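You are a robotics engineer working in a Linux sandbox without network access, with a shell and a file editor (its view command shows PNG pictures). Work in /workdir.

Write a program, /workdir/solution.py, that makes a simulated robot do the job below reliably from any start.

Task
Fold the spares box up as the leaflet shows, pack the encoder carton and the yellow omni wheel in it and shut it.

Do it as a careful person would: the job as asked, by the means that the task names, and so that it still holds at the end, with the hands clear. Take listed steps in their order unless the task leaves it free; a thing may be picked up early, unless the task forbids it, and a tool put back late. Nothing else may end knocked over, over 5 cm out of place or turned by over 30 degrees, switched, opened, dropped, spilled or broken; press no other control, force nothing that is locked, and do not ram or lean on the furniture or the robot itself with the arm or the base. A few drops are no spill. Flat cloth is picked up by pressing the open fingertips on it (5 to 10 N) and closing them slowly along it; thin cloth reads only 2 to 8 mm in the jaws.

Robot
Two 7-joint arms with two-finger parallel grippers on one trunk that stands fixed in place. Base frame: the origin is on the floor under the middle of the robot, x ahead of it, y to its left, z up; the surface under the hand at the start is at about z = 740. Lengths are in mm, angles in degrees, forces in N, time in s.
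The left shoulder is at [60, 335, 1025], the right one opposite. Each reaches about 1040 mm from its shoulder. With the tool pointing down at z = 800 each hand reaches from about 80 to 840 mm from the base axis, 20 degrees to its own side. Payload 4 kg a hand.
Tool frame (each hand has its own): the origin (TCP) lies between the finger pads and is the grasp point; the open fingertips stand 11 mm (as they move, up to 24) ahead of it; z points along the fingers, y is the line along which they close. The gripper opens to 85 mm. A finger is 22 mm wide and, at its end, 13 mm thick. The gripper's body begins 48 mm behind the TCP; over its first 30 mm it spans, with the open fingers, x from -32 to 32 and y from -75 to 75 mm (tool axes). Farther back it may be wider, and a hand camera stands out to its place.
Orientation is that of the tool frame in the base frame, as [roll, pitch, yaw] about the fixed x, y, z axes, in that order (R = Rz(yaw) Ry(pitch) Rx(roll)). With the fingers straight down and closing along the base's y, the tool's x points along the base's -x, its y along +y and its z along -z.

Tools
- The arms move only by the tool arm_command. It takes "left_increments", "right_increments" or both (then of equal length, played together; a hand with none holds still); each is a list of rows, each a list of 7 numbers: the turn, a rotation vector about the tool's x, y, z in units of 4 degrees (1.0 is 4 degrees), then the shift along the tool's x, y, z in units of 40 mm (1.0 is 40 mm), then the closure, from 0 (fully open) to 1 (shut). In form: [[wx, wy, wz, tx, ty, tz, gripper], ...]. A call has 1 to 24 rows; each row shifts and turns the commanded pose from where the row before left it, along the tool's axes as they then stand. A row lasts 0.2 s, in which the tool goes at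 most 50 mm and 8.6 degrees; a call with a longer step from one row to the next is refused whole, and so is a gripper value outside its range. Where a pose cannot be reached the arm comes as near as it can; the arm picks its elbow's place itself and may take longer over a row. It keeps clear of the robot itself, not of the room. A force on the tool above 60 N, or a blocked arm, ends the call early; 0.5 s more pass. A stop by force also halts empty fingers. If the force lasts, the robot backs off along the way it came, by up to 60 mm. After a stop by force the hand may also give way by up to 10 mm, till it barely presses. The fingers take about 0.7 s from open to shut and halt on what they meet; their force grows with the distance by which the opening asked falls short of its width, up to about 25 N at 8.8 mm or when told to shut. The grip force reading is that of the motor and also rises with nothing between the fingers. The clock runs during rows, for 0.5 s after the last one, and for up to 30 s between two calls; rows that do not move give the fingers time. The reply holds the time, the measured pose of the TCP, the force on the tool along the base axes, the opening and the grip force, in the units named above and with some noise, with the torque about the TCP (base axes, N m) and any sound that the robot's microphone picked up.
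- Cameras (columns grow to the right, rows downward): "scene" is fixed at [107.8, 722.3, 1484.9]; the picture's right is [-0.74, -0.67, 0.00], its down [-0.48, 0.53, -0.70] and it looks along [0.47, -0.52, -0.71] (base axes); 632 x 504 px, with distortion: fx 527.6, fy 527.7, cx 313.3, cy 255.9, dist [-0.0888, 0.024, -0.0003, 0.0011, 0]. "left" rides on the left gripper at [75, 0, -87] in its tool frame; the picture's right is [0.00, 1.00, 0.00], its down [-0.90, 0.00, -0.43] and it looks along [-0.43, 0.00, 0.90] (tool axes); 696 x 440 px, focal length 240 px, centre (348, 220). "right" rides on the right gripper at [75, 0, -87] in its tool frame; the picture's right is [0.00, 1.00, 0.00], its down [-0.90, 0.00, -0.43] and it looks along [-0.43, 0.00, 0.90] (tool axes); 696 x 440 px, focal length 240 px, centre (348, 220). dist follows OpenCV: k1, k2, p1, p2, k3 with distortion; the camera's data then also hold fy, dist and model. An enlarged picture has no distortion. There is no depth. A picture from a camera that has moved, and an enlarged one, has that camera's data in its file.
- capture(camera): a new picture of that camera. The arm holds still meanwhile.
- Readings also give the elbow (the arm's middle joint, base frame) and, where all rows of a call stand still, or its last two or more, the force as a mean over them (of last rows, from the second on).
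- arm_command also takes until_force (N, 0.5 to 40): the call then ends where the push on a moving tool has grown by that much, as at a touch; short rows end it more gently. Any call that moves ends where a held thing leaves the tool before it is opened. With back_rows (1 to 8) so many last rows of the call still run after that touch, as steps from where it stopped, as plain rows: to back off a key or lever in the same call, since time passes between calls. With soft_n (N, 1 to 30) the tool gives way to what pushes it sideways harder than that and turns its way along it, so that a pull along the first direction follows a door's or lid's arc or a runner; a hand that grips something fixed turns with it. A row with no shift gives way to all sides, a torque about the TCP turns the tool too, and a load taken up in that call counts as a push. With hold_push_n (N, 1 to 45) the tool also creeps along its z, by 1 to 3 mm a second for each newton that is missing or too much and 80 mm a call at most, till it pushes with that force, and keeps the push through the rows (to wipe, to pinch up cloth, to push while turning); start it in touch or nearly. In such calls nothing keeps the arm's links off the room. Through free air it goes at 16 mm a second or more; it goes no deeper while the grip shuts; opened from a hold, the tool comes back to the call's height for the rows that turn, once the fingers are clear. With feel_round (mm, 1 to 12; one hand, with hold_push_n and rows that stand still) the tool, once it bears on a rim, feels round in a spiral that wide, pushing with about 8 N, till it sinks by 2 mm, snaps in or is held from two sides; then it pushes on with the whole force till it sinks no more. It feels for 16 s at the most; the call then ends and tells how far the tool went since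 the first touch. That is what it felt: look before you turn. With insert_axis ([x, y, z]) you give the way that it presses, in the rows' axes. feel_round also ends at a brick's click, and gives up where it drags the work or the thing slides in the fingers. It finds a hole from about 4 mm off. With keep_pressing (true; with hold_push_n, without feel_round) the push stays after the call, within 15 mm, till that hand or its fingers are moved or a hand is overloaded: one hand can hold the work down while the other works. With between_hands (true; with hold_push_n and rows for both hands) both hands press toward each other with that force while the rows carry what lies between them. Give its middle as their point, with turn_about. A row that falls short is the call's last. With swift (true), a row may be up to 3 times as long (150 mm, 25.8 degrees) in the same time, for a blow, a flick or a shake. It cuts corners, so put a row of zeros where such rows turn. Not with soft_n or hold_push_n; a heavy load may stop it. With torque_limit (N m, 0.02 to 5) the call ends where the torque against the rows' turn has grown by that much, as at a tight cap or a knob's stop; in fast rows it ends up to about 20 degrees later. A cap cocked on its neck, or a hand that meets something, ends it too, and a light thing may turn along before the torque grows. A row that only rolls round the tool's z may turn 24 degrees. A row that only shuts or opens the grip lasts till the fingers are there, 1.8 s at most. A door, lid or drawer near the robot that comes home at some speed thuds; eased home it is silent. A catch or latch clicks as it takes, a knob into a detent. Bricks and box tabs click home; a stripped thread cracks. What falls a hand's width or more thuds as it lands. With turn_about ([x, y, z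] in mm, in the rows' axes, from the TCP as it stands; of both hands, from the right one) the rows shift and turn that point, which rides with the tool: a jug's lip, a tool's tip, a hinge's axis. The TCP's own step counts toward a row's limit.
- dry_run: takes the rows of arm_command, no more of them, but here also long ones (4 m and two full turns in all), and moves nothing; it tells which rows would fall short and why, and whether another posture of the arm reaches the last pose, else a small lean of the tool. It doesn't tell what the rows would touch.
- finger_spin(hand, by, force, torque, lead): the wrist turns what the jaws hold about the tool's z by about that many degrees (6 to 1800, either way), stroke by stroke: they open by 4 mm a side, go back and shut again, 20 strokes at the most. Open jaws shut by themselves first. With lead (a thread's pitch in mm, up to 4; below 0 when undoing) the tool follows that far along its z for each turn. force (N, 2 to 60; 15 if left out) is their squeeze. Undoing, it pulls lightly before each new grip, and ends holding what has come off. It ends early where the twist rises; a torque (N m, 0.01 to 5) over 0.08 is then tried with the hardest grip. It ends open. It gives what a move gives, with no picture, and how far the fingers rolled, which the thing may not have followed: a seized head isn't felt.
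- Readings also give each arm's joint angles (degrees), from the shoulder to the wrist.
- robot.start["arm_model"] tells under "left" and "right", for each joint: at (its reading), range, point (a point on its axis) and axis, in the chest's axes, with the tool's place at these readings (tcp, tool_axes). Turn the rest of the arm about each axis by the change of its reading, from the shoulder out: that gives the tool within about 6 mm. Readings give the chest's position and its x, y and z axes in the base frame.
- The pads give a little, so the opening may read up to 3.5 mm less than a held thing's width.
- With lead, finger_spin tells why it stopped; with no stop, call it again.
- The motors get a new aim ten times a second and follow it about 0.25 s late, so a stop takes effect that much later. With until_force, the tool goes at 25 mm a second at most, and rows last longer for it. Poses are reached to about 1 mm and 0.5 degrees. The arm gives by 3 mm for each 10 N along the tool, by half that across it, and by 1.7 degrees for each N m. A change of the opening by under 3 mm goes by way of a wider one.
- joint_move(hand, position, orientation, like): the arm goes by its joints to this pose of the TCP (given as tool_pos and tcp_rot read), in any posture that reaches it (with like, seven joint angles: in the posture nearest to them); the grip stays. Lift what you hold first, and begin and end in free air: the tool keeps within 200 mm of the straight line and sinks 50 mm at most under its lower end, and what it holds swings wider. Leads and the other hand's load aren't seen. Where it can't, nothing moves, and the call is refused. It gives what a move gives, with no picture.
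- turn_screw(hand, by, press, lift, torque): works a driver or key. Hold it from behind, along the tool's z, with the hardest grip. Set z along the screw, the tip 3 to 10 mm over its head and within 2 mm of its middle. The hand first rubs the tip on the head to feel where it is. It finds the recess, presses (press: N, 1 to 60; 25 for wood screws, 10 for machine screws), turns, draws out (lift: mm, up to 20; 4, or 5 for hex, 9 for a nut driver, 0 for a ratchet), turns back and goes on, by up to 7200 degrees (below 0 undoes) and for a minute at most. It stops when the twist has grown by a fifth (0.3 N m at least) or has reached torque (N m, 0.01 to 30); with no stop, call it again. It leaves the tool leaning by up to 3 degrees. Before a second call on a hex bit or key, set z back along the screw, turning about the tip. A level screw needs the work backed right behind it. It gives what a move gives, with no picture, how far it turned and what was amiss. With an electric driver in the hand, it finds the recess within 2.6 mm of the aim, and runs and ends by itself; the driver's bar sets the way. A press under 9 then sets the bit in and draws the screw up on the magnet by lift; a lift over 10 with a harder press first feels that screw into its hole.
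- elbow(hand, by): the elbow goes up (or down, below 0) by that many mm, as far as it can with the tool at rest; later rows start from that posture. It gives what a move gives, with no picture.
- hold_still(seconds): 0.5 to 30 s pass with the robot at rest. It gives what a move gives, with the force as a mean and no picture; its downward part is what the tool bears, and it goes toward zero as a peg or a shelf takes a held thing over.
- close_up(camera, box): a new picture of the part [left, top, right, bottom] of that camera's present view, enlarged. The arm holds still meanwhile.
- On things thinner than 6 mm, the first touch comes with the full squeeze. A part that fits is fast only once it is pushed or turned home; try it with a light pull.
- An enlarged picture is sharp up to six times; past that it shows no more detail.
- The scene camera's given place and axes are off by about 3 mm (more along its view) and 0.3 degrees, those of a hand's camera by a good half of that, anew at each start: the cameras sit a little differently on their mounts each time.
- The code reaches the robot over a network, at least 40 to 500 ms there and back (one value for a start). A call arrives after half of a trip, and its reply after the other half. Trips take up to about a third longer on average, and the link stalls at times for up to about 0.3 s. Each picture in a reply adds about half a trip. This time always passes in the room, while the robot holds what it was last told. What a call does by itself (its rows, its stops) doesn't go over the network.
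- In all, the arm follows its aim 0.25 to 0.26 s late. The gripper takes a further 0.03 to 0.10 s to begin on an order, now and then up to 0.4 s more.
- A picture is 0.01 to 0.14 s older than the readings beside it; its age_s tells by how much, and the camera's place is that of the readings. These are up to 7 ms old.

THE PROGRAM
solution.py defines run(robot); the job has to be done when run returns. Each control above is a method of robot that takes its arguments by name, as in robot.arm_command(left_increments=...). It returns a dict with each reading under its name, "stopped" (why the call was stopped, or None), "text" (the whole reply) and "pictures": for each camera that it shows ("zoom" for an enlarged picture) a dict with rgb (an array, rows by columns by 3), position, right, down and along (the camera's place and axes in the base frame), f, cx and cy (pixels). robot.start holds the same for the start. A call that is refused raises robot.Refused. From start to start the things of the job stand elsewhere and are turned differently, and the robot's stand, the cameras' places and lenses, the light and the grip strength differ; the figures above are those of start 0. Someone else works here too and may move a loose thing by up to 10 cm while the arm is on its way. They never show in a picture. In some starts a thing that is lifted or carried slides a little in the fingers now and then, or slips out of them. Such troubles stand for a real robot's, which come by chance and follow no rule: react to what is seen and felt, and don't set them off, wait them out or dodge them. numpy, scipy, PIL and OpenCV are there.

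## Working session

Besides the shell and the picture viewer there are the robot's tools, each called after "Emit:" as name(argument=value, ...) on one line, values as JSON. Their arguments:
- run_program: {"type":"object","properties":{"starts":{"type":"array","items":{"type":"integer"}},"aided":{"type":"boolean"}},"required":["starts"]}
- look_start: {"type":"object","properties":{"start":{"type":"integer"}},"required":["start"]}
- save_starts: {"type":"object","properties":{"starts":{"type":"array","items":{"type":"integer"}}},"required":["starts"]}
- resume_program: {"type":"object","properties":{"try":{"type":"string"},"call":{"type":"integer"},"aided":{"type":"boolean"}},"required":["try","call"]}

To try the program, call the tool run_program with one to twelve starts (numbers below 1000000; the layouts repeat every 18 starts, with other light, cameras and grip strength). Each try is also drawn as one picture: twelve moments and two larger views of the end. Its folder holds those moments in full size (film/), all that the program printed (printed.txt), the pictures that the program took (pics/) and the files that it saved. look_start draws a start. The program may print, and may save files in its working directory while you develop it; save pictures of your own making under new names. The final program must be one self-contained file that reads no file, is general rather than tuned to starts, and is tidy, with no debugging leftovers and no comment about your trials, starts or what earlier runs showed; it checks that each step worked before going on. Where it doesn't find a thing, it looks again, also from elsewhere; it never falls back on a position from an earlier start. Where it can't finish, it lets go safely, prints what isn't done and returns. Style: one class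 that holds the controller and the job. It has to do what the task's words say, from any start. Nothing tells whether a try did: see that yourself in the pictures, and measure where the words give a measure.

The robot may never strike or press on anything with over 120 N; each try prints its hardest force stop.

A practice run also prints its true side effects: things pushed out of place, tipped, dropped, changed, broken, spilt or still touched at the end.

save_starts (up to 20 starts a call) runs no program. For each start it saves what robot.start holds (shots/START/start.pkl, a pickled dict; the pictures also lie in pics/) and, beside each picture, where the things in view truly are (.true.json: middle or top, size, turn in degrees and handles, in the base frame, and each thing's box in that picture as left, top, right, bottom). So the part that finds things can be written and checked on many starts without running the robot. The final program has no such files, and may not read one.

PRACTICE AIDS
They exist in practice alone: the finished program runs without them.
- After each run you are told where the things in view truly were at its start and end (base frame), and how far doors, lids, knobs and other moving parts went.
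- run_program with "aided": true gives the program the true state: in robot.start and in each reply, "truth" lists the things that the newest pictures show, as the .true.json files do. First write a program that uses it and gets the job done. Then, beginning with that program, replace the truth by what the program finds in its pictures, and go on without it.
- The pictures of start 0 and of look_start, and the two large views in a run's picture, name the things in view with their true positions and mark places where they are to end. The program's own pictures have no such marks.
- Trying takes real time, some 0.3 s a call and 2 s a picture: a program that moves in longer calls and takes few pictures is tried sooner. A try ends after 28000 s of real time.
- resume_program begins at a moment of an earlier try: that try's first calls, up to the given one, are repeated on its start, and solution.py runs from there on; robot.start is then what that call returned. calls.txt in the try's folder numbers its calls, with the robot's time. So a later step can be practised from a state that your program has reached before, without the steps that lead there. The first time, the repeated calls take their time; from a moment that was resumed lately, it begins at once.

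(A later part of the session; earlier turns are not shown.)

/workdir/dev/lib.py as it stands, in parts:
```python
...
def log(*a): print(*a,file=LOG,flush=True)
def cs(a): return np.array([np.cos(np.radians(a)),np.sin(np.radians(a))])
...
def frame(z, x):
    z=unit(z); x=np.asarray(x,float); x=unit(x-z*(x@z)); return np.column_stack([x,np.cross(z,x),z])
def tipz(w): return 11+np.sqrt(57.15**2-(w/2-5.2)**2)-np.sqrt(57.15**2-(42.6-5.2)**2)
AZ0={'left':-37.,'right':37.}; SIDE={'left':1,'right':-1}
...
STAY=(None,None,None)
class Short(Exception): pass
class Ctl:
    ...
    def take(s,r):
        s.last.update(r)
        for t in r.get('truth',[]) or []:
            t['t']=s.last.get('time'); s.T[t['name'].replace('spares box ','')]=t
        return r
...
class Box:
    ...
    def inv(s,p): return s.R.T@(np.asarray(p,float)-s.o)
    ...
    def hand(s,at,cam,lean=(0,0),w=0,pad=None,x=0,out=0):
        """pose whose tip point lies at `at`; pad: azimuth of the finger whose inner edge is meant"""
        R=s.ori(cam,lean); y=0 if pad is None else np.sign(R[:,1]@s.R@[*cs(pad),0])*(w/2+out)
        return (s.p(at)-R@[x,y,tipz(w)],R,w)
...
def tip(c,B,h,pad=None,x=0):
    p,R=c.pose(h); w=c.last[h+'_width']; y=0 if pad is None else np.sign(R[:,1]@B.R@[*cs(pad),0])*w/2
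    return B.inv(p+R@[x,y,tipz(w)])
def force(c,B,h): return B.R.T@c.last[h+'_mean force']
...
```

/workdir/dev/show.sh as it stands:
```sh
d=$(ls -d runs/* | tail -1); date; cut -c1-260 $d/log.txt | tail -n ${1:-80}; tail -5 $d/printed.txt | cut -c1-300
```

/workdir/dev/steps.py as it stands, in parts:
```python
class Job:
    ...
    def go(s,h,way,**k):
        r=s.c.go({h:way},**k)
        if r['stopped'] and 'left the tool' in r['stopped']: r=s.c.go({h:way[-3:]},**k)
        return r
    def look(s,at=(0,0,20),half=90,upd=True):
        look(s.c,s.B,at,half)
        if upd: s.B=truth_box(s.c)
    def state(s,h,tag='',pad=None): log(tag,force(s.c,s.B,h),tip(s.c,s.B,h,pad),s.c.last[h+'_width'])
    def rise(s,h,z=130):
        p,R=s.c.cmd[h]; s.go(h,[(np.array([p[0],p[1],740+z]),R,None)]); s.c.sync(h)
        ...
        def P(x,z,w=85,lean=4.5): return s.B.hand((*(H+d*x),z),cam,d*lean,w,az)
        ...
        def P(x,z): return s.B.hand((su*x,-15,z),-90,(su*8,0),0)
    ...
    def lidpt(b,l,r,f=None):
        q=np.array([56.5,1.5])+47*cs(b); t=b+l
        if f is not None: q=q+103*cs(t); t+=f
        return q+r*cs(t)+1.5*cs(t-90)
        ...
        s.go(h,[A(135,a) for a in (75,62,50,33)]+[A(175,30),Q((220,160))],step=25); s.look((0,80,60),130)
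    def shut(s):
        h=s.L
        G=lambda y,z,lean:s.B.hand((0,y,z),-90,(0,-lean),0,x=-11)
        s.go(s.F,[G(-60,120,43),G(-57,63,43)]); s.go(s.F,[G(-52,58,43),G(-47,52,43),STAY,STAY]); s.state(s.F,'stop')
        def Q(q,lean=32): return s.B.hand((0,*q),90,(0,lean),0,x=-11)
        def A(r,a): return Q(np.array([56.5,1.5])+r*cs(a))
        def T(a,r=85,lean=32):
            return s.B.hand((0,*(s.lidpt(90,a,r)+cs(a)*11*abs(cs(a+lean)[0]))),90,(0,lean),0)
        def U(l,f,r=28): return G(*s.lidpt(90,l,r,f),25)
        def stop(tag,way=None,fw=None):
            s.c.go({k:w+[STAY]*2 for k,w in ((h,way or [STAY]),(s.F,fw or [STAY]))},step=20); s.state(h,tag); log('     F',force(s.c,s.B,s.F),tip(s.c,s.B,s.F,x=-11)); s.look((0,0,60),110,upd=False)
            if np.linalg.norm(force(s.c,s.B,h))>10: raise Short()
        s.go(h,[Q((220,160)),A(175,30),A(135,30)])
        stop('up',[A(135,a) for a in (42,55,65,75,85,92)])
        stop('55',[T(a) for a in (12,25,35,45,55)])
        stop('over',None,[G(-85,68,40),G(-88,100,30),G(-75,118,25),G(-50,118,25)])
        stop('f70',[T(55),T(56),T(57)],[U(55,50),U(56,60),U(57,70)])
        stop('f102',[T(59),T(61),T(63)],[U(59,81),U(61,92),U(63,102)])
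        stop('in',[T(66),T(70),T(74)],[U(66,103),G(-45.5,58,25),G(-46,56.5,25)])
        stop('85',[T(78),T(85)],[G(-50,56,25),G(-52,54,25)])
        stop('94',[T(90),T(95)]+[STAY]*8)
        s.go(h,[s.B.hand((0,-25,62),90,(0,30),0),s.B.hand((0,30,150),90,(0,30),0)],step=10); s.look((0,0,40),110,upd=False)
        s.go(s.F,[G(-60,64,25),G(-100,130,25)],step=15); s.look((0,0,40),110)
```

View /workdir/tmp/m.png

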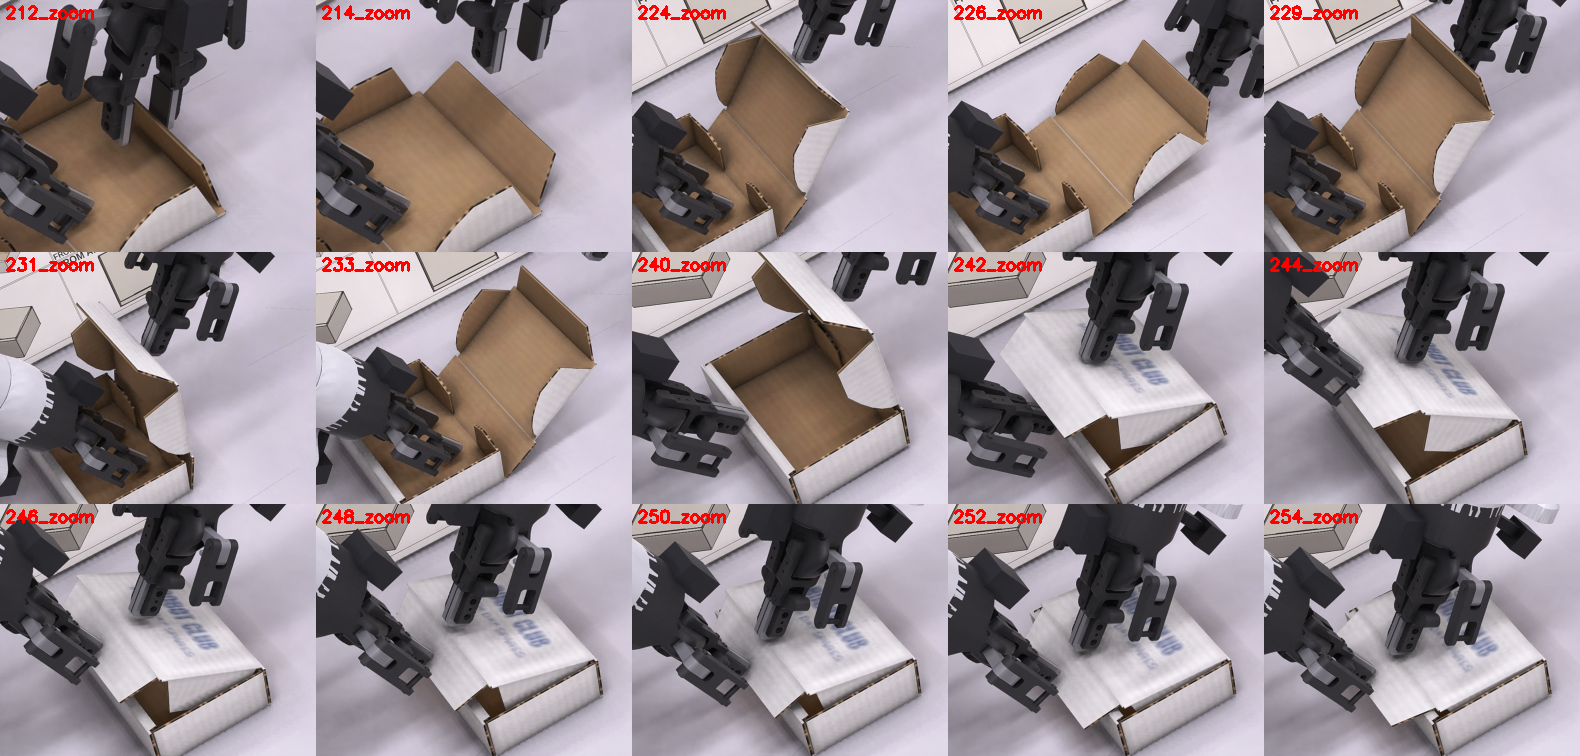

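```bash
cd /workdir; grep -n " 33[5-8]\." runs/036_start15/calls.txt; python3 - <<'E'
s=open('dev/steps.py').read()
a=s.index("    def shut(s)")
s=s[:a]+'''    def pack(s,h,name,size,u,nudge=None):
        t=s.c.T[name]; x,y,_=t['centre']; k=1 if h==s.L else -1
        az=AZ0[h]+90*SIDE[h]
        if size==40: az=az+(t['yaw']-az+90)%180-90
        R=frame([0,0,-1],[*cs(az),0]); P=lambda z,w:(np.array([x,y,740+z+tipz(size)]),R,w)
        s.go(h,[P(160,size+25),P(30,size+25)]); s.go(h,[P(4,size+25),P(4,0),P(4,0),P(4,0),P(4,0),P(4,0)],step=15); log('grip',s.c.last[h+'_width'])
        s.go(h,[P(170,0),STAY,STAY,STAY]); s.state(h,'lifted')
        def Q(z,w,u=u): p,R,_=s.B.hand((u,2,z),90*k,(0,0),size); return (p,R,w)
        s.go(h,[Q(170,0),Q(60,0)]); s.go(h,[Q(8,0),STAY,STAY],step=15); s.state(h,'down'); s.look((0,0,20),upd=False)
        s.go(h,[Q(8,size+6)]*3+[Q(30,size+6)],step=15)
        if nudge:
            g=np.sign(u); N=lambda v,z:s.B.hand((v,2,z),90*k,(0,0),0)
            s.go(h,[N(u-g*42,32),N(u-g*42,32),N(u-g*42,7),N(nudge-g*33,7),N(nudge-g*38,7),N(nudge-g*38,40)],step=15)
        s.rise(h,190); s.look((0,0,20)); log(s.B.inv(s.c.T[name]['centre']),s.c.T[name]['yaw'])
    def shut(s):
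        h=s.L
        G=lambda y,z,lean:s.B.hand((0,y,z),-90,(0,-lean),0,x=-11)
        s.go(s.F,[G(-80,120,38),G(-70,46,38),G(-58.5,44,38)])
        def Q(q,lean=32): return s.B.hand((0,*q),90,(0,lean),0,x=-11)
        def A(r,a): return Q(np.array([56.5,1.5])+r*cs(a))
        def T(a,r=80,lean=32,cam=90):
            return s.B.hand((0,*(s.lidpt(90,a,r)+cs(a)*11*abs(cs(a+lean)[0])-[2,0])),cam,(0,lean),0)
        def W(a,w,lean,r=72): return s.B.hand((0,*s.lidpt(90,a,r)),0,(0,lean),w,-90)
        def V(a,zb,r=72):
            p=s.lidpt(90,a,r); d=np.array([58.3,zb])-p
            return s.B.hand((0,58.3,zb),0,(0,np.degrees(np.arctan2(-d[1],d[0]))),np.hypot(*d),90)
        def U(l,f,r=28): return G(*s.lidpt(90,l,r,f),25)
        def stop(tag,way=None,fw=None):
            s.c.go({k:w+[STAY]*2 for k,w in ((h,way or [STAY]),(s.F,fw or [STAY]))},step=20); s.state(h,tag); log('     F',force(s.c,s.B,s.F),tip(s.c,s.B,s.F,x=-11)); s.look((0,0,60),110,upd=False)
            if np.linalg.norm(force(s.c,s.B,h))>15: raise Short()
        s.go(h,[Q((220,160)),A(175,30),A(135,30)])
        stop('up',[A(135,a) for a in (42,55,65,75,85,92)])
        stop('25',[T(a) for a in (12,25)])
        stop('58',[T(a) for a in (35,45,52,58)])
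        stop('spin',[T(58,cam=0)])
        stop('open',[W(58,w,29,76) for w in (10,25,40,55,70,85)]+[W(58,85,36,72),V(58,38)])
        stop('over',None,[G(-85,50,38),G(-92,95,30),G(-75,112,25),G(-50,112,25)])
        stop('f70',[V(58,38)]*3,[U(58,50),U(58,60),U(59,70)])
        stop('f102',[V(59,38),V(61,38),V(63,38)],[U(60,81),U(61,92),U(63,103)])
        stop('in',[V(66,38),V(70,38),V(74,38)],[U(66,104),G(-45.5,58,25),G(-46,56.5,25)])
        stop('85',[V(78,36),V(85,33)],[G(-52,58,25),G(-65,62,25)])
        stop('94',[V(90,30),V(95,28)]+[STAY]*8)
        p,R,w=V(95,28)
        s.go(h,[(p+s.B.R@[0,4,15],R,w+6),(p+s.B.R@[0,30,110],R,w+6)],step=10); s.look((0,0,40),110,upd=False)
        s.go(s.F,[G(-100,130,25)],step=15); s.look((0,0,40),110)
'''
open('dev/steps.py','w').write(s)
E
cat > dev/e8.py <<'E'
def run(robot):
    j=Job(robot); c=j.c; s=j
    j.look((0,130,35),130)
    j.rise(j.F,170); j.rise(j.L,190)
    c.T['encoder carton']=dict(centre=[416,211,749],yaw=123,t=0); c.T['yellow omni wheel']=dict(centre=[292,-497,748],yaw=0,t=0)
    j.go(j.L,[j.B.hand((0,330,190),90,(0,0),85)])
    j.pack('left','encoder carton',40,24,46)
    j.go(j.F,[j.B.hand((0,-250,170),-90,(0,0),0)])
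    j.pack('right','yellow omni wheel',56,-20)
    j.shut()
    c.take(robot.hold_still(seconds=10)); j.look((0,0,40),110)
E
cat dev/lib.py dev/steps.py dev/e8.py > solution.py
```

```text
190:190 335.9 s arm_command
191:191 336.1 s close_up
192:192 337.5 s arm_command
```

```bash
cd /workdir; ls; cat dev/lib.py; cat dev/steps.py; cat dev/e8.py
```

```text
dev
pics
runs
shots
solution.py
start0
tmp
import numpy as np, json, time, cv2
from scipy.spatial.transform import Rotation as Rot
np.set_printoptions(precision=1, suppress=True, linewidth=200)
LOG=open('log.txt','w')
def log(*a): print(*a,file=LOG,flush=True)
def cs(a): return np.array([np.cos(np.radians(a)),np.sin(np.radians(a))])
def unit(v):
    v=np.asarray(v,float); return v/np.linalg.norm(v)
def frame(z, x):
    z=unit(z); x=np.asarray(x,float); x=unit(x-z*(x@z)); return np.column_stack([x,np.cross(z,x),z])
def tipz(w): return 11+np.sqrt(57.15**2-(w/2-5.2)**2)-np.sqrt(57.15**2-(42.6-5.2)**2)
AZ0={'left':-37.,'right':37.}; SIDE={'left':1,'right':-1}
def split(R,h):
    z=R[:,2]; ax=np.cross([0,0,-1],z); n=np.linalg.norm(ax)
    sw=ax/n*np.degrees(np.arctan2(n,-z[2])) if n>1e-9 else np.zeros(3)
    x=Rot.from_rotvec(-sw,degrees=True).apply(R[:,0])
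    az=np.degrees(np.arctan2(x[1],x[0]))
    return np.array([sw[0],sw[1],(az-AZ0[h]+180)%360-180+AZ0[h]])
def join(v):
    return Rot.from_rotvec([v[0],v[1],0],degrees=True).as_matrix()@frame([0,0,-1],[*cs(v[2]),0])
STAY=(None,None,None)
class Short(Exception): pass
class Ctl:
    def __init__(s, robot):
        s.r=robot; s.last=dict(robot.start); s.cmd={}; s.w={}; s.T={}; s.scene=robot.start.get('pictures',{}).get('scene')
        s.take(robot.start)
        for h in ('left','right'):
            s.sync(h); w=s.last[h+'_width']; s.w[h]=0. if w<2 else 85. if w>83 else w
    def sync(s,h): s.cmd[h]=s.pose(h)
    def take(s,r):
        s.last.update(r)
        for t in r.get('truth',[]) or []:
            t['t']=s.last.get('time'); s.T[t['name'].replace('spares box ','')]=t
        return r
    def pose(s,h):
        return np.array(s.last[h+'_tool_pos'],float), Rot.from_euler('xyz',s.last[h+'_tcp_rot'],degrees=True).as_matrix()
    def rows(s,h,poses):
        p,R=s.cmd[h]; out=[]
        for q,Q,w in poses:
            out.append([*(Rot.from_matrix(R.T@Q).as_rotvec(degrees=True)/4),*(R.T@(q-p)/40),np.clip(1-w/85.,0,1)]); p,R=q,Q
        return [[float(x) for x in r] for r in out]
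    def interp(s,h,way,step,turn):
        p,R=s.cmd[h]; w=s.w[h]; out=[]
        for q,Q,v in way:
            q=p if q is None else np.asarray(q,float); Q=R if Q is None else Q
            if v is not None: w=v
            a,b=split(R,h),split(Q,h); rv=np.array([np.linalg.norm((b-a)[:2]),abs(b-a)[2]*1.05])
            n=int(max(1,np.ceil(np.linalg.norm(q-p)/step-1e-6),np.ceil(np.linalg.norm(rv)/turn-1e-6)))
            for i in range(1,n+1): out.append((p+(q-p)*i/n,join(a+(b-a)*i/n),w))
            p,R=q,Q
        return out
    def go(s,ways,step=40,turn=8,**kw):
        P={h:s.interp(h,w,step,turn) for h,w in ways.items()}
        n=max(len(v) for v in P.values())
        for h in P: P[h]+= [P[h][-1]]*(n-len(P[h]))
        for i in range(0,n,24):
            r=s.take(s.r.arm_command(**{h+'_increments':s.rows(h,P[h][i:i+24]) for h in P},**kw))
            for h in P:
                q,Q,w=P[h][i:i+24][-1]; s.cmd[h]=(q,Q); s.w[h]=w
            extra=[l for l in r['text'].split('\n') if not l.startswith(('left_','right_','time','chest','left joints','right joints','stops so far'))]
            if extra: log('   !!',r['time'],[e[:200] for e in extra])
            if 'out of reach' in r['text']: raise Short()
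            if r['stopped']:
                for h in P: s.sync(h)
                break
        return r
    def ready(s,h,y=300,z=950,cam=-90):
        k=SIDE[h]; R=frame([0,0,-1],[*cs(-k*cam),0]); j1=np.degrees(np.arctan2(335-y,390))
        s.take(s.r.joint_move(hand=h,position=[450,k*y,z],orientation=list(Rot.from_matrix(R).as_euler('xyz',degrees=True)),like=[j1,28,0,90,0,62,cam-j1]))
        s.sync(h)
    def angles(s):
        ab=lambda k:''.join(w[0] for w in k.split()).upper()
        b=s.T['spares box']
        log('    >>',s.last['time'],' '.join(f"{ab(k)}={v['now']:.0f}"+('' if v['t']==s.last['time'] else '?') for k,v in sorted(s.T.items()) if 'now' in v and abs(v['now'])>.6), b['centre'], b['yaw'], b['tilt'])

class Box:
    """u points away from the robot, v to the lid"""
    def __init__(s,x,y,yaw,z=740.):
        s.o=np.array([x,y,z],float); u=np.array([*cs(yaw),0]); v=np.array([*cs(yaw+90),0]); s.yaw=yaw
        s.flip=1 if u[0]>0 else -1
        s.R=np.column_stack([u*s.flip,v,[0,0,1]])
        s.F,s.L=('right','left') if v[1]>0 else ('left','right')
    def p(s,v): return s.o+s.R@np.array(v,float)
    def inv(s,p): return s.R.T@(np.asarray(p,float)-s.o)
    def ori(s,cam,lean=(0,0)):
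        l=s.R@[lean[0],lean[1],0]
        return Rot.from_rotvec([-l[1],l[0],0],degrees=True).as_matrix()@frame([0,0,-1],s.R@[*cs(cam),0])
    def hand(s,at,cam,lean=(0,0),w=0,pad=None,x=0,out=0):
        """pose whose tip point lies at `at`; pad: azimuth of the finger whose inner edge is meant"""
        R=s.ori(cam,lean); y=0 if pad is None else np.sign(R[:,1]@s.R@[*cs(pad),0])*(w/2+out)
        return (s.p(at)-R@[x,y,tipz(w)],R,w)
    def name(s,su): return 'right' if su*s.flip>0 else 'left'

def truth_box(c):
    b=c.T['spares box']
    return Box(b['centre'][0],b['centre'][1],b['yaw'])
def tip(c,B,h,pad=None,x=0):
    p,R=c.pose(h); w=c.last[h+'_width']; y=0 if pad is None else np.sign(R[:,1]@B.R@[*cs(pad),0])*w/2
    return B.inv(p+R@[x,y,tipz(w)])
def force(c,B,h): return B.R.T@c.last[h+'_mean force']
def look(c,B,at=(0,0,20),half=75):
    if c.scene is None: c.scene=c.take(c.r.capture(camera='scene'))['pictures']['scene']
    C=c.scene; d=B.p(at)-C['position']; z=d@C['along']
    u=C['cx']+C['f']*(d@C['right'])/z; v=C['cy']+C['f']*(d@C['down'])/z
    h=half/z*C['f']
    c.take(c.r.close_up(camera='scene',box=[int(max(0,u-h*1.25)),int(max(0,v-h)),int(min(631,u+h*1.25)),int(min(503,v+h))]))
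    c.angles()
class Job:
    def __init__(s,robot):
        s.c=Ctl(robot)
        if 'spares box' not in s.c.T or s.c.scene is None: s.c.scene=s.c.take(robot.capture(camera='scene'))['pictures']['scene']
        s.B=truth_box(s.c); s.F,s.L=s.B.F,s.B.L
    def go(s,h,way,**k):
        r=s.c.go({h:way},**k)
        if r['stopped'] and 'left the tool' in r['stopped']: r=s.c.go({h:way[-3:]},**k)
        return r
    def look(s,at=(0,0,20),half=90,upd=True):
        look(s.c,s.B,at,half)
        if upd: s.B=truth_box(s.c)
    def state(s,h,tag='',pad=None): log(tag,force(s.c,s.B,h),tip(s.c,s.B,h,pad),s.c.last[h+'_width'])
    def rise(s,h,z=130):
        p,R=s.c.cmd[h]; s.go(h,[(np.array([p[0],p[1],740+z]),R,None)]); s.c.sync(h)
    def hold(s,h,u,v,w=44,lean=28,push=30):
        k=1 if h==s.L else -1
        H=lambda z:s.B.hand((u,v,z),90*k,(0,k*lean),w,x=11)
        s.go(h,[H(90),H(10)])
        z=3-push/2.4
        for i in range(4):
            s.go(h,[H(z)]*3,step=8); f=force(s.c,s.B,h)[2]
            if f>push-4: break
            z-=(push-f)/2.2
        s.state(h,'hold')
    def drag(s,h,x,y,yaw,push=14):
        k=1 if h==s.L else -1
        B0=s.B; n=int(max(abs((yaw-B0.yaw+180)%360-180)/5,np.hypot(x-B0.o[0],y-B0.o[1])/15,1))+1
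        H=lambda B,z:B.hand((0,20,z),90*k,(0,0),85)
        s.go(h,[H(B0,90),H(B0,10)]); z=3-push/2.4
        s.go(h,[H(B0,z)]*3,step=8); s.state(h,'drag')
        Bs=[Box(*(B0.o[:2]+(np.array([x,y])-B0.o[:2])*t),B0.yaw+((yaw-B0.yaw+180)%360-180)*t) for t in np.linspace(0,1,n+1)[1:]]
        s.go(h,[H(B,z) for B in Bs]+[STAY]*2); s.B=Bs[-1]; s.state(h,'dragged')
        s.go(h,[H(s.B,90)]); s.look()
    def catch(s,h,H,az,length,cam,over=15):
        """breaks the crease of the panel whose hinge is at H and that points along azimuth az"""
        d=cs(az); H=np.array(H,float)
        def P(x,z,w=85,lean=4.5): return s.B.hand((*(H+d*x),z),cam,d*lean,w,az)
        def arc(th,o): return P((length-o)*cs(th)[0],(length-o*.5)*cs(th)[1])
        for attempt in range(3):
            s.go(h,[P(length+9,90),P(length+9,6)])
            s.go(h,[P(length+x,-3.5) for x in (9,7,2,-3,-8,-over+2,-over,-over)]+[arc(t,over) for t in (2,6,11,17,24,32,40,40,40)]); s.state(h,'  38',az)
            if force(s.c,s.B,h)[:2]@d>2: break
            log('  slipped'); s.look((*H,20)); s.go(h,[P(length+9,60)])
        t=tip(s.c,s.B,h,az); x=(t[:2]-H)@d; shift=x-np.sqrt(length**2-(t[2]-1.5)**2)
        log('  shift',shift); s.B.o+=s.B.R@[*(d*shift),0]
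        s.go(h,[P(length*cs(34)[0]-4,length*cs(34)[1]),P(length*cs(25)[0]+3,length*cs(25)[1]),P(length+8,12),P(length+8,3,45,12)])
        return P
    def side(s,su,top=163,wait=15):
        h=s.F; az=90-90*su
        P=s.catch(h,(su*81.5,-35),az,47,-90)
        def A(a,r=37,w=45): return P(1.5*cs(a)[1]-2.5*(a>90)+r*cs(a)[0],1.5+r*cs(a)[1],w,12)
        s.go(h,[P(47,2,45,12),P(41,2,45,12)]+[A(a) for a in (6,14,24,36)])
        s.go(h,[A(a) for a in (50,65,80,95)]+[A(a) for a in np.linspace(108,top,5)]+[STAY]*wait,step=12); s.state(h,'top',az)
        s.look((su*70,0,20),upd=False)
        s.go(h,[A(a) for a in (145,128,110,90,70)]+[P(20,70,45,12)],step=15)
        s.look((su*70,0,20))
    def lead(s,cam,lean,n,height):
        """how far the shut fingers reach beyond their tip against the direction n, up to a height"""
        R=s.B.R.T@s.B.ori(cam,lean); t=np.linspace(0,46,24)
        hx=np.where(t<38,11,19.5); hy=np.interp(t,[0,7,46],[6.5,13,37])
        q=np.concatenate([np.column_stack([i*hx,k*hy,-t]) for i in (1,-1) for k in (1,-1)])@R.T
        return -(q[q[:,2]<height]@n).min()
    def ear(s,su,sv,top=152,r=40,wait=8):
        h=s.L if sv>0 else s.F
        def A(a,back=0,z=None):
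            c_,s_=cs(a); m=np.array([su*c_,sv*s_]); d=np.array([-su*s_,sv*c_])
            lean=(su*np.interp(a,[50,120],[8,-8]),sv*25); z0=np.interp(a,[0,40,90,150],[9,11,14,11])
            q=np.array([su*82,sv*53.3])+d*r+m*(1.5+s.lead(0,lean,[*m,0],46-z0)+back)
            return s.B.hand((*q,z0 if z is None else z),0,lean,0)
        s.go(h,[A(0,42,z=85),A(0,42)])
        s.go(h,[A(a) for a in range(0,91,15)]+[A(a) for a in np.linspace(105,top,4)]+[STAY]*wait,step=20); s.state(h,'eartop')
        s.look((su*60,sv*50,20),upd=False)
        s.go(h,[A(a) for a in (125,100,75,60)]+[A(60,z=85)],step=25)
        s.look((su*60,sv*50,20))
    def square(s,su):
        h=s.F
        def P(x,z): return s.B.hand((su*x,-15,z),-90,(su*8,0),0)
        s.go(h,[P(120,80),P(120,28),P(100,28),P(94,28),P(90,28),STAY,STAY],step=30); s.state(h,'square')
        s.go(h,[P(96,28),P(110,30),P(110,80)],step=30); s.look((su*70,0,20))
    @staticmethod
    def chain(a,bc,r):
        """point on the outer face of the inner wall"""
        d=lambda t:cs(t)*[-1,1]
        return np.array([-56.5,1.5])+47*d(a)+7*d(a+.62*bc)+r*d(a+bc)+1.5*d(a+bc-90)
    def front(s):
        h=s.F
        s.catch(h,(0,-106),-90,50.5,0)
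        def P(y,z,w=45,lean=12): return s.B.hand((0,y,z),0,(0,-lean),w,-90)
        def A(a,bc,w=45,r=33):
            if a+bc<78: return P(*(s.chain(a,bc,46)+9*cs(78)*[1,-1]+[1.5,0]),w)
            return P(*s.chain(a,bc,r),w)
        def C(a,bc,lean,r=33,push=0):
            n=cs(a+bc-90)*[-1,1]; pts=np.array([(0,0),(-6.5,0),(6.5,0),(-13,7),(13,7)])@np.array([cs(lean),cs(lean+90)])
            return P(*(s.chain(a,bc,r)-n*((pts@n).min()+push)),0,lean)
        def stop(tag,way,**k): s.go(h,way+[STAY]*2,step=10); s.state(h,tag,-90); s.look((0,-60,35),70,upd=False)
        s.look((0,-90,40))
        stop('A95',[P(-158,2),P(-151,2),A(0,16),A(1,25),A(2,35),A(3,48),A(3,60),A(4,72),A(5,82,r=36),A(6,92,30,35)])
        stop('B160',[A(a,96,22,32) for a in (16,28,40,52,64,75,82)])
        stop('T185',[C(84,100,6)])
        def Q(y,z,w,lean): return s.B.hand((0,y,z),0,(0,lean),w,90)
        stop('open',[Q(-20,51,w,l) for w,l in ((8,0),(16,4),(24,8),(32,10),(40,10),(48,10))])
        stop('T210',[Q(-21,44,48,8),Q(-22,36,48,6)])
        if abs(force(s.c,s.B,h)[2])>15: return
        stop('T235',[Q(-23,28,46,3),Q(-25,20,44,0)])
        stop('T250',[Q(-28,12,38,0),Q(-30,5,34,0)])
        stop('sq',[Q(-36,4,27,0),Q(-41,4,20,0),Q(-45,5,14,0),Q(-49,5,7,0),Q(-52,5,0,0)])
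        s.go(h,[s.B.hand((0,-53,6),0,(0,0),30)]*3+[s.B.hand((0,-53,70),0,(0,0),30)],step=30); s.look((0,-50,30))
    def home(s):
        h=s.F; P=lambda z:s.B.hand((0,-51,z),0,(0,0),0)
        s.go(h,[P(70)]*3+[P(56)])
        for z in (50,47,44,41,38):
            r=s.go(h,[P(z),STAY,STAY]); s.state(h,f'home{z}'); s.look((0,-50,40),60,upd=False)
            if 'click' in r['text']: break
        s.go(h,[P(80)]); s.look((0,-50,40),60)
    def panel(s,h,H,az,length,cam,top,wait):
        P=s.catch(h,H,az,length,cam); r=length-9
        def A(a,w=45):
            return P(1.5*cs(a)[1]-2.5*(a>90)+r*cs(a)[0],1.5+r*cs(a)[1],w,12)
        s.go(h,[P(length,2,45,12),P(length-6,2,45,12)]+[A(a) for a in (6,14,24,36)])
        s.go(h,[A(a,30) for a in np.linspace(50,top,int((top-50)/14)+1)]+[STAY]*wait,step=12); s.state(h,'top',az)
        s.look((*H,20),upd=False)
        s.go(h,[A(a,30) for a in np.arange(top-16,top*.5-25,-17)]+[P(25 if top>150 else 45,70,30,12)],step=15)
        s.look((*H,20))
    @staticmethod
    def lidpt(b,l,r,f=None):
        q=np.array([56.5,1.5])+47*cs(b); t=b+l
        if f is not None: q=q+103*cs(t); t+=f
        return q+r*cs(t)+1.5*cs(t-90)
    def back(s):
        h=s.L
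        def Q(q,lean=32): return s.B.hand((0,*q),90,(0,lean),0,x=-11)
        def A(r,a): return Q(np.array([56.5,1.5])+r*cs(a))
        s.go(h,[Q((255,90)),Q((245,16))])
        s.go(h,[Q(s.lidpt(b,b*.87,20,58)) for b in (0,4,10,17,24,32)]+[STAY]*4,step=20); s.state(h,'lift'); s.look((0,130,40),130,upd=False)
        s.go(h,[Q(s.lidpt(b,b*.87,20,52)) for b in (22,12,4)]+[Q((240,45)),A(165,6)],step=25); s.look((0,130,40),130)
        s.go(h,[A(145,7),A(138,12)]+[A(135,a) for a in (20,30,40)]+[STAY]*2,step=20); s.state(h,'b40'); s.look((0,130,40),130,upd=False)
        s.go(h,[A(133,a) for a in (50,60,70,80,87)]+[STAY]*2,step=20); s.state(h,'b87'); s.look((0,80,80),130,upd=False)
        s.go(h,[A(135,a) for a in (75,62,50,33)]+[A(175,30),Q((220,160))],step=25); s.look((0,80,60),130)
    def pack(s,h,name,size,u,nudge=None):
        t=s.c.T[name]; x,y,_=t['centre']; k=1 if h==s.L else -1
        az=AZ0[h]+90*SIDE[h]
        if size==40: az=az+(t['yaw']-az+90)%180-90
        R=frame([0,0,-1],[*cs(az),0]); P=lambda z,w:(np.array([x,y,740+z+tipz(size)]),R,w)
        s.go(h,[P(160,size+25),P(30,size+25)]); s.go(h,[P(4,size+25),P(4,0),P(4,0),P(4,0),P(4,0),P(4,0)],step=15); log('grip',s.c.last[h+'_width'])
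        s.go(h,[P(170,0),STAY,STAY,STAY]); s.state(h,'lifted')
        def Q(z,w,u=u): p,R,_=s.B.hand((u,2,z),90*k,(0,0),size); return (p,R,w)
        s.go(h,[Q(170,0),Q(60,0)]); s.go(h,[Q(8,0),STAY,STAY],step=15); s.state(h,'down'); s.look((0,0,20),upd=False)
        s.go(h,[Q(8,size+6)]*3+[Q(30,size+6)],step=15)
        if nudge:
            g=np.sign(u); N=lambda v,z:s.B.hand((v,2,z),90*k,(0,0),0)
            s.go(h,[N(u-g*42,32),N(u-g*42,32),N(u-g*42,7),N(nudge-g*33,7),N(nudge-g*38,7),N(nudge-g*38,40)],step=15)
        s.rise(h,190); s.look((0,0,20)); log(s.B.inv(s.c.T[name]['centre']),s.c.T[name]['yaw'])
    def shut(s):
        h=s.L
        G=lambda y,z,lean:s.B.hand((0,y,z),-90,(0,-lean),0,x=-11)
        s.go(s.F,[G(-80,120,38),G(-70,46,38),G(-58.5,44,38)])
        def Q(q,lean=32): return s.B.hand((0,*q),90,(0,lean),0,x=-11)
        def A(r,a): return Q(np.array([56.5,1.5])+r*cs(a))
        def T(a,r=80,lean=32,cam=90):
            return s.B.hand((0,*(s.lidpt(90,a,r)+cs(a)*11*abs(cs(a+lean)[0])-[2,0])),cam,(0,lean),0)
        def W(a,w,lean,r=72): return s.B.hand((0,*s.lidpt(90,a,r)),0,(0,lean),w,-90)
        def V(a,zb,r=72):
            p=s.lidpt(90,a,r); d=np.array([58.3,zb])-p
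            return s.B.hand((0,58.3,zb),0,(0,np.degrees(np.arctan2(-d[1],d[0]))),np.hypot(*d),90)
        def U(l,f,r=28): return G(*s.lidpt(90,l,r,f),25)
        def stop(tag,way=None,fw=None):
            s.c.go({k:w+[STAY]*2 for k,w in ((h,way or [STAY]),(s.F,fw or [STAY]))},step=20); s.state(h,tag); log('     F',force(s.c,s.B,s.F),tip(s.c,s.B,s.F,x=-11)); s.look((0,0,60),110,upd=False)
            if np.linalg.norm(force(s.c,s.B,h))>15: raise Short()
        s.go(h,[Q((220,160)),A(175,30),A(135,30)])
        stop('up',[A(135,a) for a in (42,55,65,75,85,92)])
        stop('25',[T(a) for a in (12,25)])
        stop('58',[T(a) for a in (35,45,52,58)])
        stop('spin',[T(58,cam=0)])
        stop('open',[W(58,w,29,76) for w in (10,25,40,55,70,85)]+[W(58,85,36,72),V(58,38)])
        stop('over',None,[G(-85,50,38),G(-92,95,30),G(-75,112,25),G(-50,112,25)])
        stop('f70',[V(58,38)]*3,[U(58,50),U(58,60),U(59,70)])
        stop('f102',[V(59,38),V(61,38),V(63,38)],[U(60,81),U(61,92),U(63,103)])
        stop('in',[V(66,38),V(70,38),V(74,38)],[U(66,104),G(-45.5,58,25),G(-46,56.5,25)])
        stop('85',[V(78,36),V(85,33)],[G(-52,58,25),G(-65,62,25)])
        stop('94',[V(90,30),V(95,28)]+[STAY]*8)
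        p,R,w=V(95,28)
        s.go(h,[(p+s.B.R@[0,4,15],R,w+6),(p+s.B.R@[0,30,110],R,w+6)],step=10); s.look((0,0,40),110,upd=False)
        s.go(s.F,[G(-100,130,25)],step=15); s.look((0,0,40),110)
def run(robot):
    j=Job(robot); c=j.c; s=j
    j.look((0,130,35),130)
    j.rise(j.F,170); j.rise(j.L,190)
    c.T['encoder carton']=dict(centre=[416,211,749],yaw=123,t=0); c.T['yellow omni wheel']=dict(centre=[292,-497,748],yaw=0,t=0)
    j.go(j.L,[j.B.hand((0,330,190),90,(0,0),85)])
    j.pack('left','encoder carton',40,24,46)
    j.go(j.F,[j.B.hand((0,-250,170),-90,(0,0),0)])
    j.pack('right','yellow omni wheel',56,-20)
    j.shut()
    c.take(robot.hold_still(seconds=10)); j.look((0,0,40),110)
```

Emit:
resume_program(try="036_start15", call=191, aided=true)

```text
start 15: the program crashed; ended at 414 s after 47 calls; force stops 0; side effects: pk box back is still touched; pk box lid is still touched; picture: runs/037_start15/film.png
truly, at the start (base frame, mm): spares box middle [464.0, -99.0, 741.0], turned 180.0 degrees; encoder carton middle [416.0, 211.0, 749.0], turned 123.0 degrees; spares box inside top [464.0, -101.0, 743.0], turned 180.0 degrees; yellow omni wheel middle [292.0, -497.0, 748.0], turned 161.0 degrees; spares box left front ear middle [569.0, -17.0, 741.0], turned to -0.0 degrees (shut 90.0, open 0.0); spares box inner wall middle [464.0, 34.0, 741.0], turned to 0.0 degrees (shut 90.0, open 0.0); spares box wall top middle [464.0, 8.0, 741.0], turned to -0.0 degrees (shut 90.0, open 0.0); spares box front wall middle [464.0, -19.0, 741.0], turned to -0.0 degrees (shut 90.0, open 0.0); spares box left side middle [569.0, -99.0, 741.0], turned to -0.0 degrees (shut 90.0, open 0.0); leaflet middle [787.0, -97.0, 873.0], turned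 -88.0 degrees; spares box right front ear middle [359.0, -17.0, 741.0], turned to -0.0 degrees (shut 90.0, open 0.0); spares box left back ear middle [569.0, -179.0, 741.0], turned to 0.0 degrees (shut 90.0, open 0.0); spares box right side middle [359.0, -99.0, 741.0], turned to -0.0 degrees (shut 90.0, open 0.0); spares box back wall middle [464.0, -179.0, 741.0], turned to -0.0 degrees (shut 90.0, open 0.0); orange ball middle [456.0, -405.0, 765.0], turned 106.0 degrees; spares box right back ear middle [359.0, -179.0, 741.0], turned to 0.0 degrees (shut 90.0, open 0.0)
truly, at the end (base frame, mm): spares box middle [507.0, -2.0, 741.0], turned 177.0 degrees; yellow omni wheel middle [485.0, -4.0, 751.0], turned 120.0 degrees; spares box lid middle [507.0, -15.0, 807.0], turned to 73.6 degrees (shut 90.0, open 0.0); spares box lid flap middle [509.0, 41.0, 809.0], turned to 87.7 degrees (shut 90.0, open 0.0); spares box wall top middle [510.0, 52.0, 789.0], turned to 82.2 degrees (shut 90.0, open 0.0); spares box back wall middle [505.0, -61.0, 765.0], turned to 84.8 degrees (shut 90.0, open 0.0); spares box front wall middle [510.0, 55.0, 765.0], turned to 89.3 degrees (shut 90.0, open 0.0); spares box inner wall middle [509.0, 48.0, 766.0], turned to 96.8 degrees (shut 90.0, open 0.0); spares box right back ear middle [450.0, -53.0, 765.0], turned to 89.2 degrees (shut 90.0, open 0.0); spares box left back ear middle [560.0, -58.0, 765.0], turned to 89.2 degrees (shut 90.0, open 0.0); spares box right front ear middle [457.0, 54.0, 765.0], turned to 89.6 degrees (shut 90.0, open 0.0); spares box right lid wing middle [431.0, -3.0, 793.0], turned to 94.1 degrees (shut 90.0, open 0.0); spares box left lid wing middle [583.0, -9.0, 793.0], turned to 93.6 degrees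 (shut 90.0, open 0.0); spares box right side middle [426.0, 2.0, 765.0], turned to 89.8 degrees (shut 90.0, open 0.0); spares box left side middle [589.0, -6.0, 765.0], turned to 89.6 degrees (shut 90.0, open 0.0); leaflet middle [789.0, -98.0, 873.0], turned -89.0 degrees
truly, parts that move: spares box left front ear turns from 90 (shut) to 0 (open) degrees: -0 at the start, -0 to -0 on the way, -0 at the end; spares box inner wall turns from 90 (shut) to 0 (open) degrees: 0 at the start, 0 to 98.2 on the way, 96.8 at the end; spares box wall top turns from 90 (shut) to 0 (open) degrees: -0 at the start, -0 to 82.2 on the way, 82.2 at the end; spares box front wall turns from 90 (shut) to 0 (open) degrees: -0 at the start, -0 to 89.5 on the way, 89.3 at the end; spares box left side turns from 90 (shut) to 0 (open) degrees: -0 at the start, -0 to 89.7 on the way, 89.6 at the end; spares box right front ear turns from 90 (shut) to 0 (open) degrees: -0 at the start, -0 to 89.6 on the way, 89.6 at the end; spares box left back ear turns from 90 (shut) to 0 (open) degrees: 0 at the start, 0 to 90 on the way, 89.2 at the end; spares box right side turns from 90 (shut) to 0 (open) degrees: -0 at the start, -0 to 89.9 on the way, 89.8 at the end
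Traceback (most recent call last):
  File "solution.py", line 301, in run
    j.shut()
    ~~~~~~^^
  File "solution.py", line 287, in shut
    stop('85',[V(78,36),V(85,33)],[G(-52,58,25),G(-65,62,25)])
    ~~~~^^^^^^^^^^^^^^^^^^^^^^^^^^^^^^^^^^^^^^^^^^^^^^^^^^^^^^
  File "solution.py", line 276, in stop
    if np.linalg.norm(force(s.c,s.B,h))>15: raise Short()
                                            ^^^^^^^^^^^^^
<run_path>.Short
```

```bash
cd /workdir; sh dev/show.sh 70 | sed -E 's/ (LFE|LS|RFE|RS|FW|LBE|RBE)=(8[5-9]|90)\??//g;s/ (IW|WT)=[0-9]+\??//g'
```

```text
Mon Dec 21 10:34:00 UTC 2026
    >> 334.8 BW=36 LLW=94 L=1 LF=49 RLW=94 [498.0, -6.0, 741.0] 177.0 0
grip 39.7
lifted [-0.1  0.2  0.2] [ -93.9 -211.6  169.4] 39.7
down [-0.6  0.4 -0.1] [23.9  2.7  6.8] 39.7
    >> 354.0 BW=35 LLW=94 LF=49 RLW=94 [500.0, -6.0, 741.0] 177.0 0
    >> 361.2 BW=35? LLW=94 LF=49 RLW=94 [503.0, -6.0, 741.0] 177.0 0
[38.2  2.  12. ] 87.0
grip 55.4
lifted [-0.  -0.2  0.5] [-186.7  500.3  170.1] 55.4
down [-0.5  0.2  2.5] [-20.7   1.5   8.6] 55.4
    >> 378.2 BW=35 LLW=94 LF=49? RLW=94 [505.0, -6.0, 741.0] 177.0 0
    >> 382.1 BW=35 LLW=94 LF=49? RLW=94 [504.0, -6.0, 741.0] 177.0 0
[-21.8   4.1  11. ] 120.0
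up [-0.3  0.4  0.1] [  0.2  60.4 129.8] 0.0
     F [ 0.4 -1.1  0.2] [  1.5 -58.8  42.1]
    >> 390.9 BW=87 LLW=94 L=7 LF=49 RLW=94 [504.0, -6.0, 742.0] 177.0 1
25 [-0.1  1.3  0.5] [ -0.5  27.5 124. ] 0.0
     F [ 0.2 -1.4 -0.1] [  1.4 -59.1  42. ]
    >> 392.9 BW=90 LLW=94 L=23 LF=49 RLW=94 [504.0, -6.0, 743.0] 177.0 2
58 [0.7 1.3 1. ] [ -0.1 -13.   91.8] 0.0
     F [ 0.  -1.1 -0.1] [  1.4 -58.9  42.3]
    >> 395.2 BW=90 LLW=94 L=57 LF=49 RLW=94 [504.0, -5.0, 741.0] 177.0 0
spin [0.3 0.4 1. ] [ -0.6 -12.4  91.8] 0.0
     F [-0.2 -0.1  0.2] [  1.5 -58.8  42.2]
    >> 399.1 BW=90 LLW=94 L=57 LF=49 RLW=94 [505.0, -5.0, 741.0] 178.0 0
open [-0.3  1.2  0.3] [-0.5 27.3 62.7] 80.5
     F [ 0.2 -1.   0.5] [  1.5 -59.   42.2]
    >> 402.1 BW=90 LLW=94 L=57 LF=49 RLW=94 [505.0, -5.0, 741.0] 177.0 0
over [0.1 0.1 1.1] [-0.3 27.1 62.9] 80.5
     F [ 0.4  0.3 -0.1] [  0.7 -49.7 109.9]
    >> 405.4 BW=90 LLW=94 L=56 LF=49 RLW=94 [505.0, -4.0, 741.0] 177.0 0
f70 [0.1 0.1 0.1] [-0.3 27.1 62.6] 80.5
     F [ 0.2 -0.1  0.7] [  1.1 -54.7  83.9]
    >> 407.4 BW=90 LLW=94 L=60 LF=65 RLW=94 [505.0, -7.0, 741.0] 177.0 0
f102 [-0.2  3.2  0.2] [-0.1 26.4 59.4] 79.4
     F [ 0.1 -2.8  1.2] [  1.2 -44.   67.3]
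    >> 409.5 BW=90 LLW=94 L=64 LF=95 RLW=94 [505.0, -9.0, 741.0] 178.0 0
in [-2.3  6.3 12.3] [ 0.  23.5 60.8] 80.4
     F [ 0.3 -3.   2.7] [  2.  -47.   56.9]
    >> 412.2 BW=90 LLW=94 L=67 LF=95 RLW=94 [505.0, -8.0, 741.0] 177.0 0
85 [-2.8  5.6 23.6] [ 2.5 18.2 61.5] 84.6
     F [ 0.2 -0.2  0.2] [  1.  -65.3  61.1]
    >> 414.1 BW=85 LLW=94 L=74 LF=88 RLW=94 [507.0, -2.0, 741.0] 177.0 0
    ~~~~^^^^^^^^^^^^^^^^^^^^^^^^^^^^^^^^^^^^^^^^^^^^^^^^^^^^^^
  File "solution.py", line 276, in stop
    if np.linalg.norm(force(s.c,s.B,h))>15: raise Short()
                                            ^^^^^^^^^^^^^
<run_path>.Short
```

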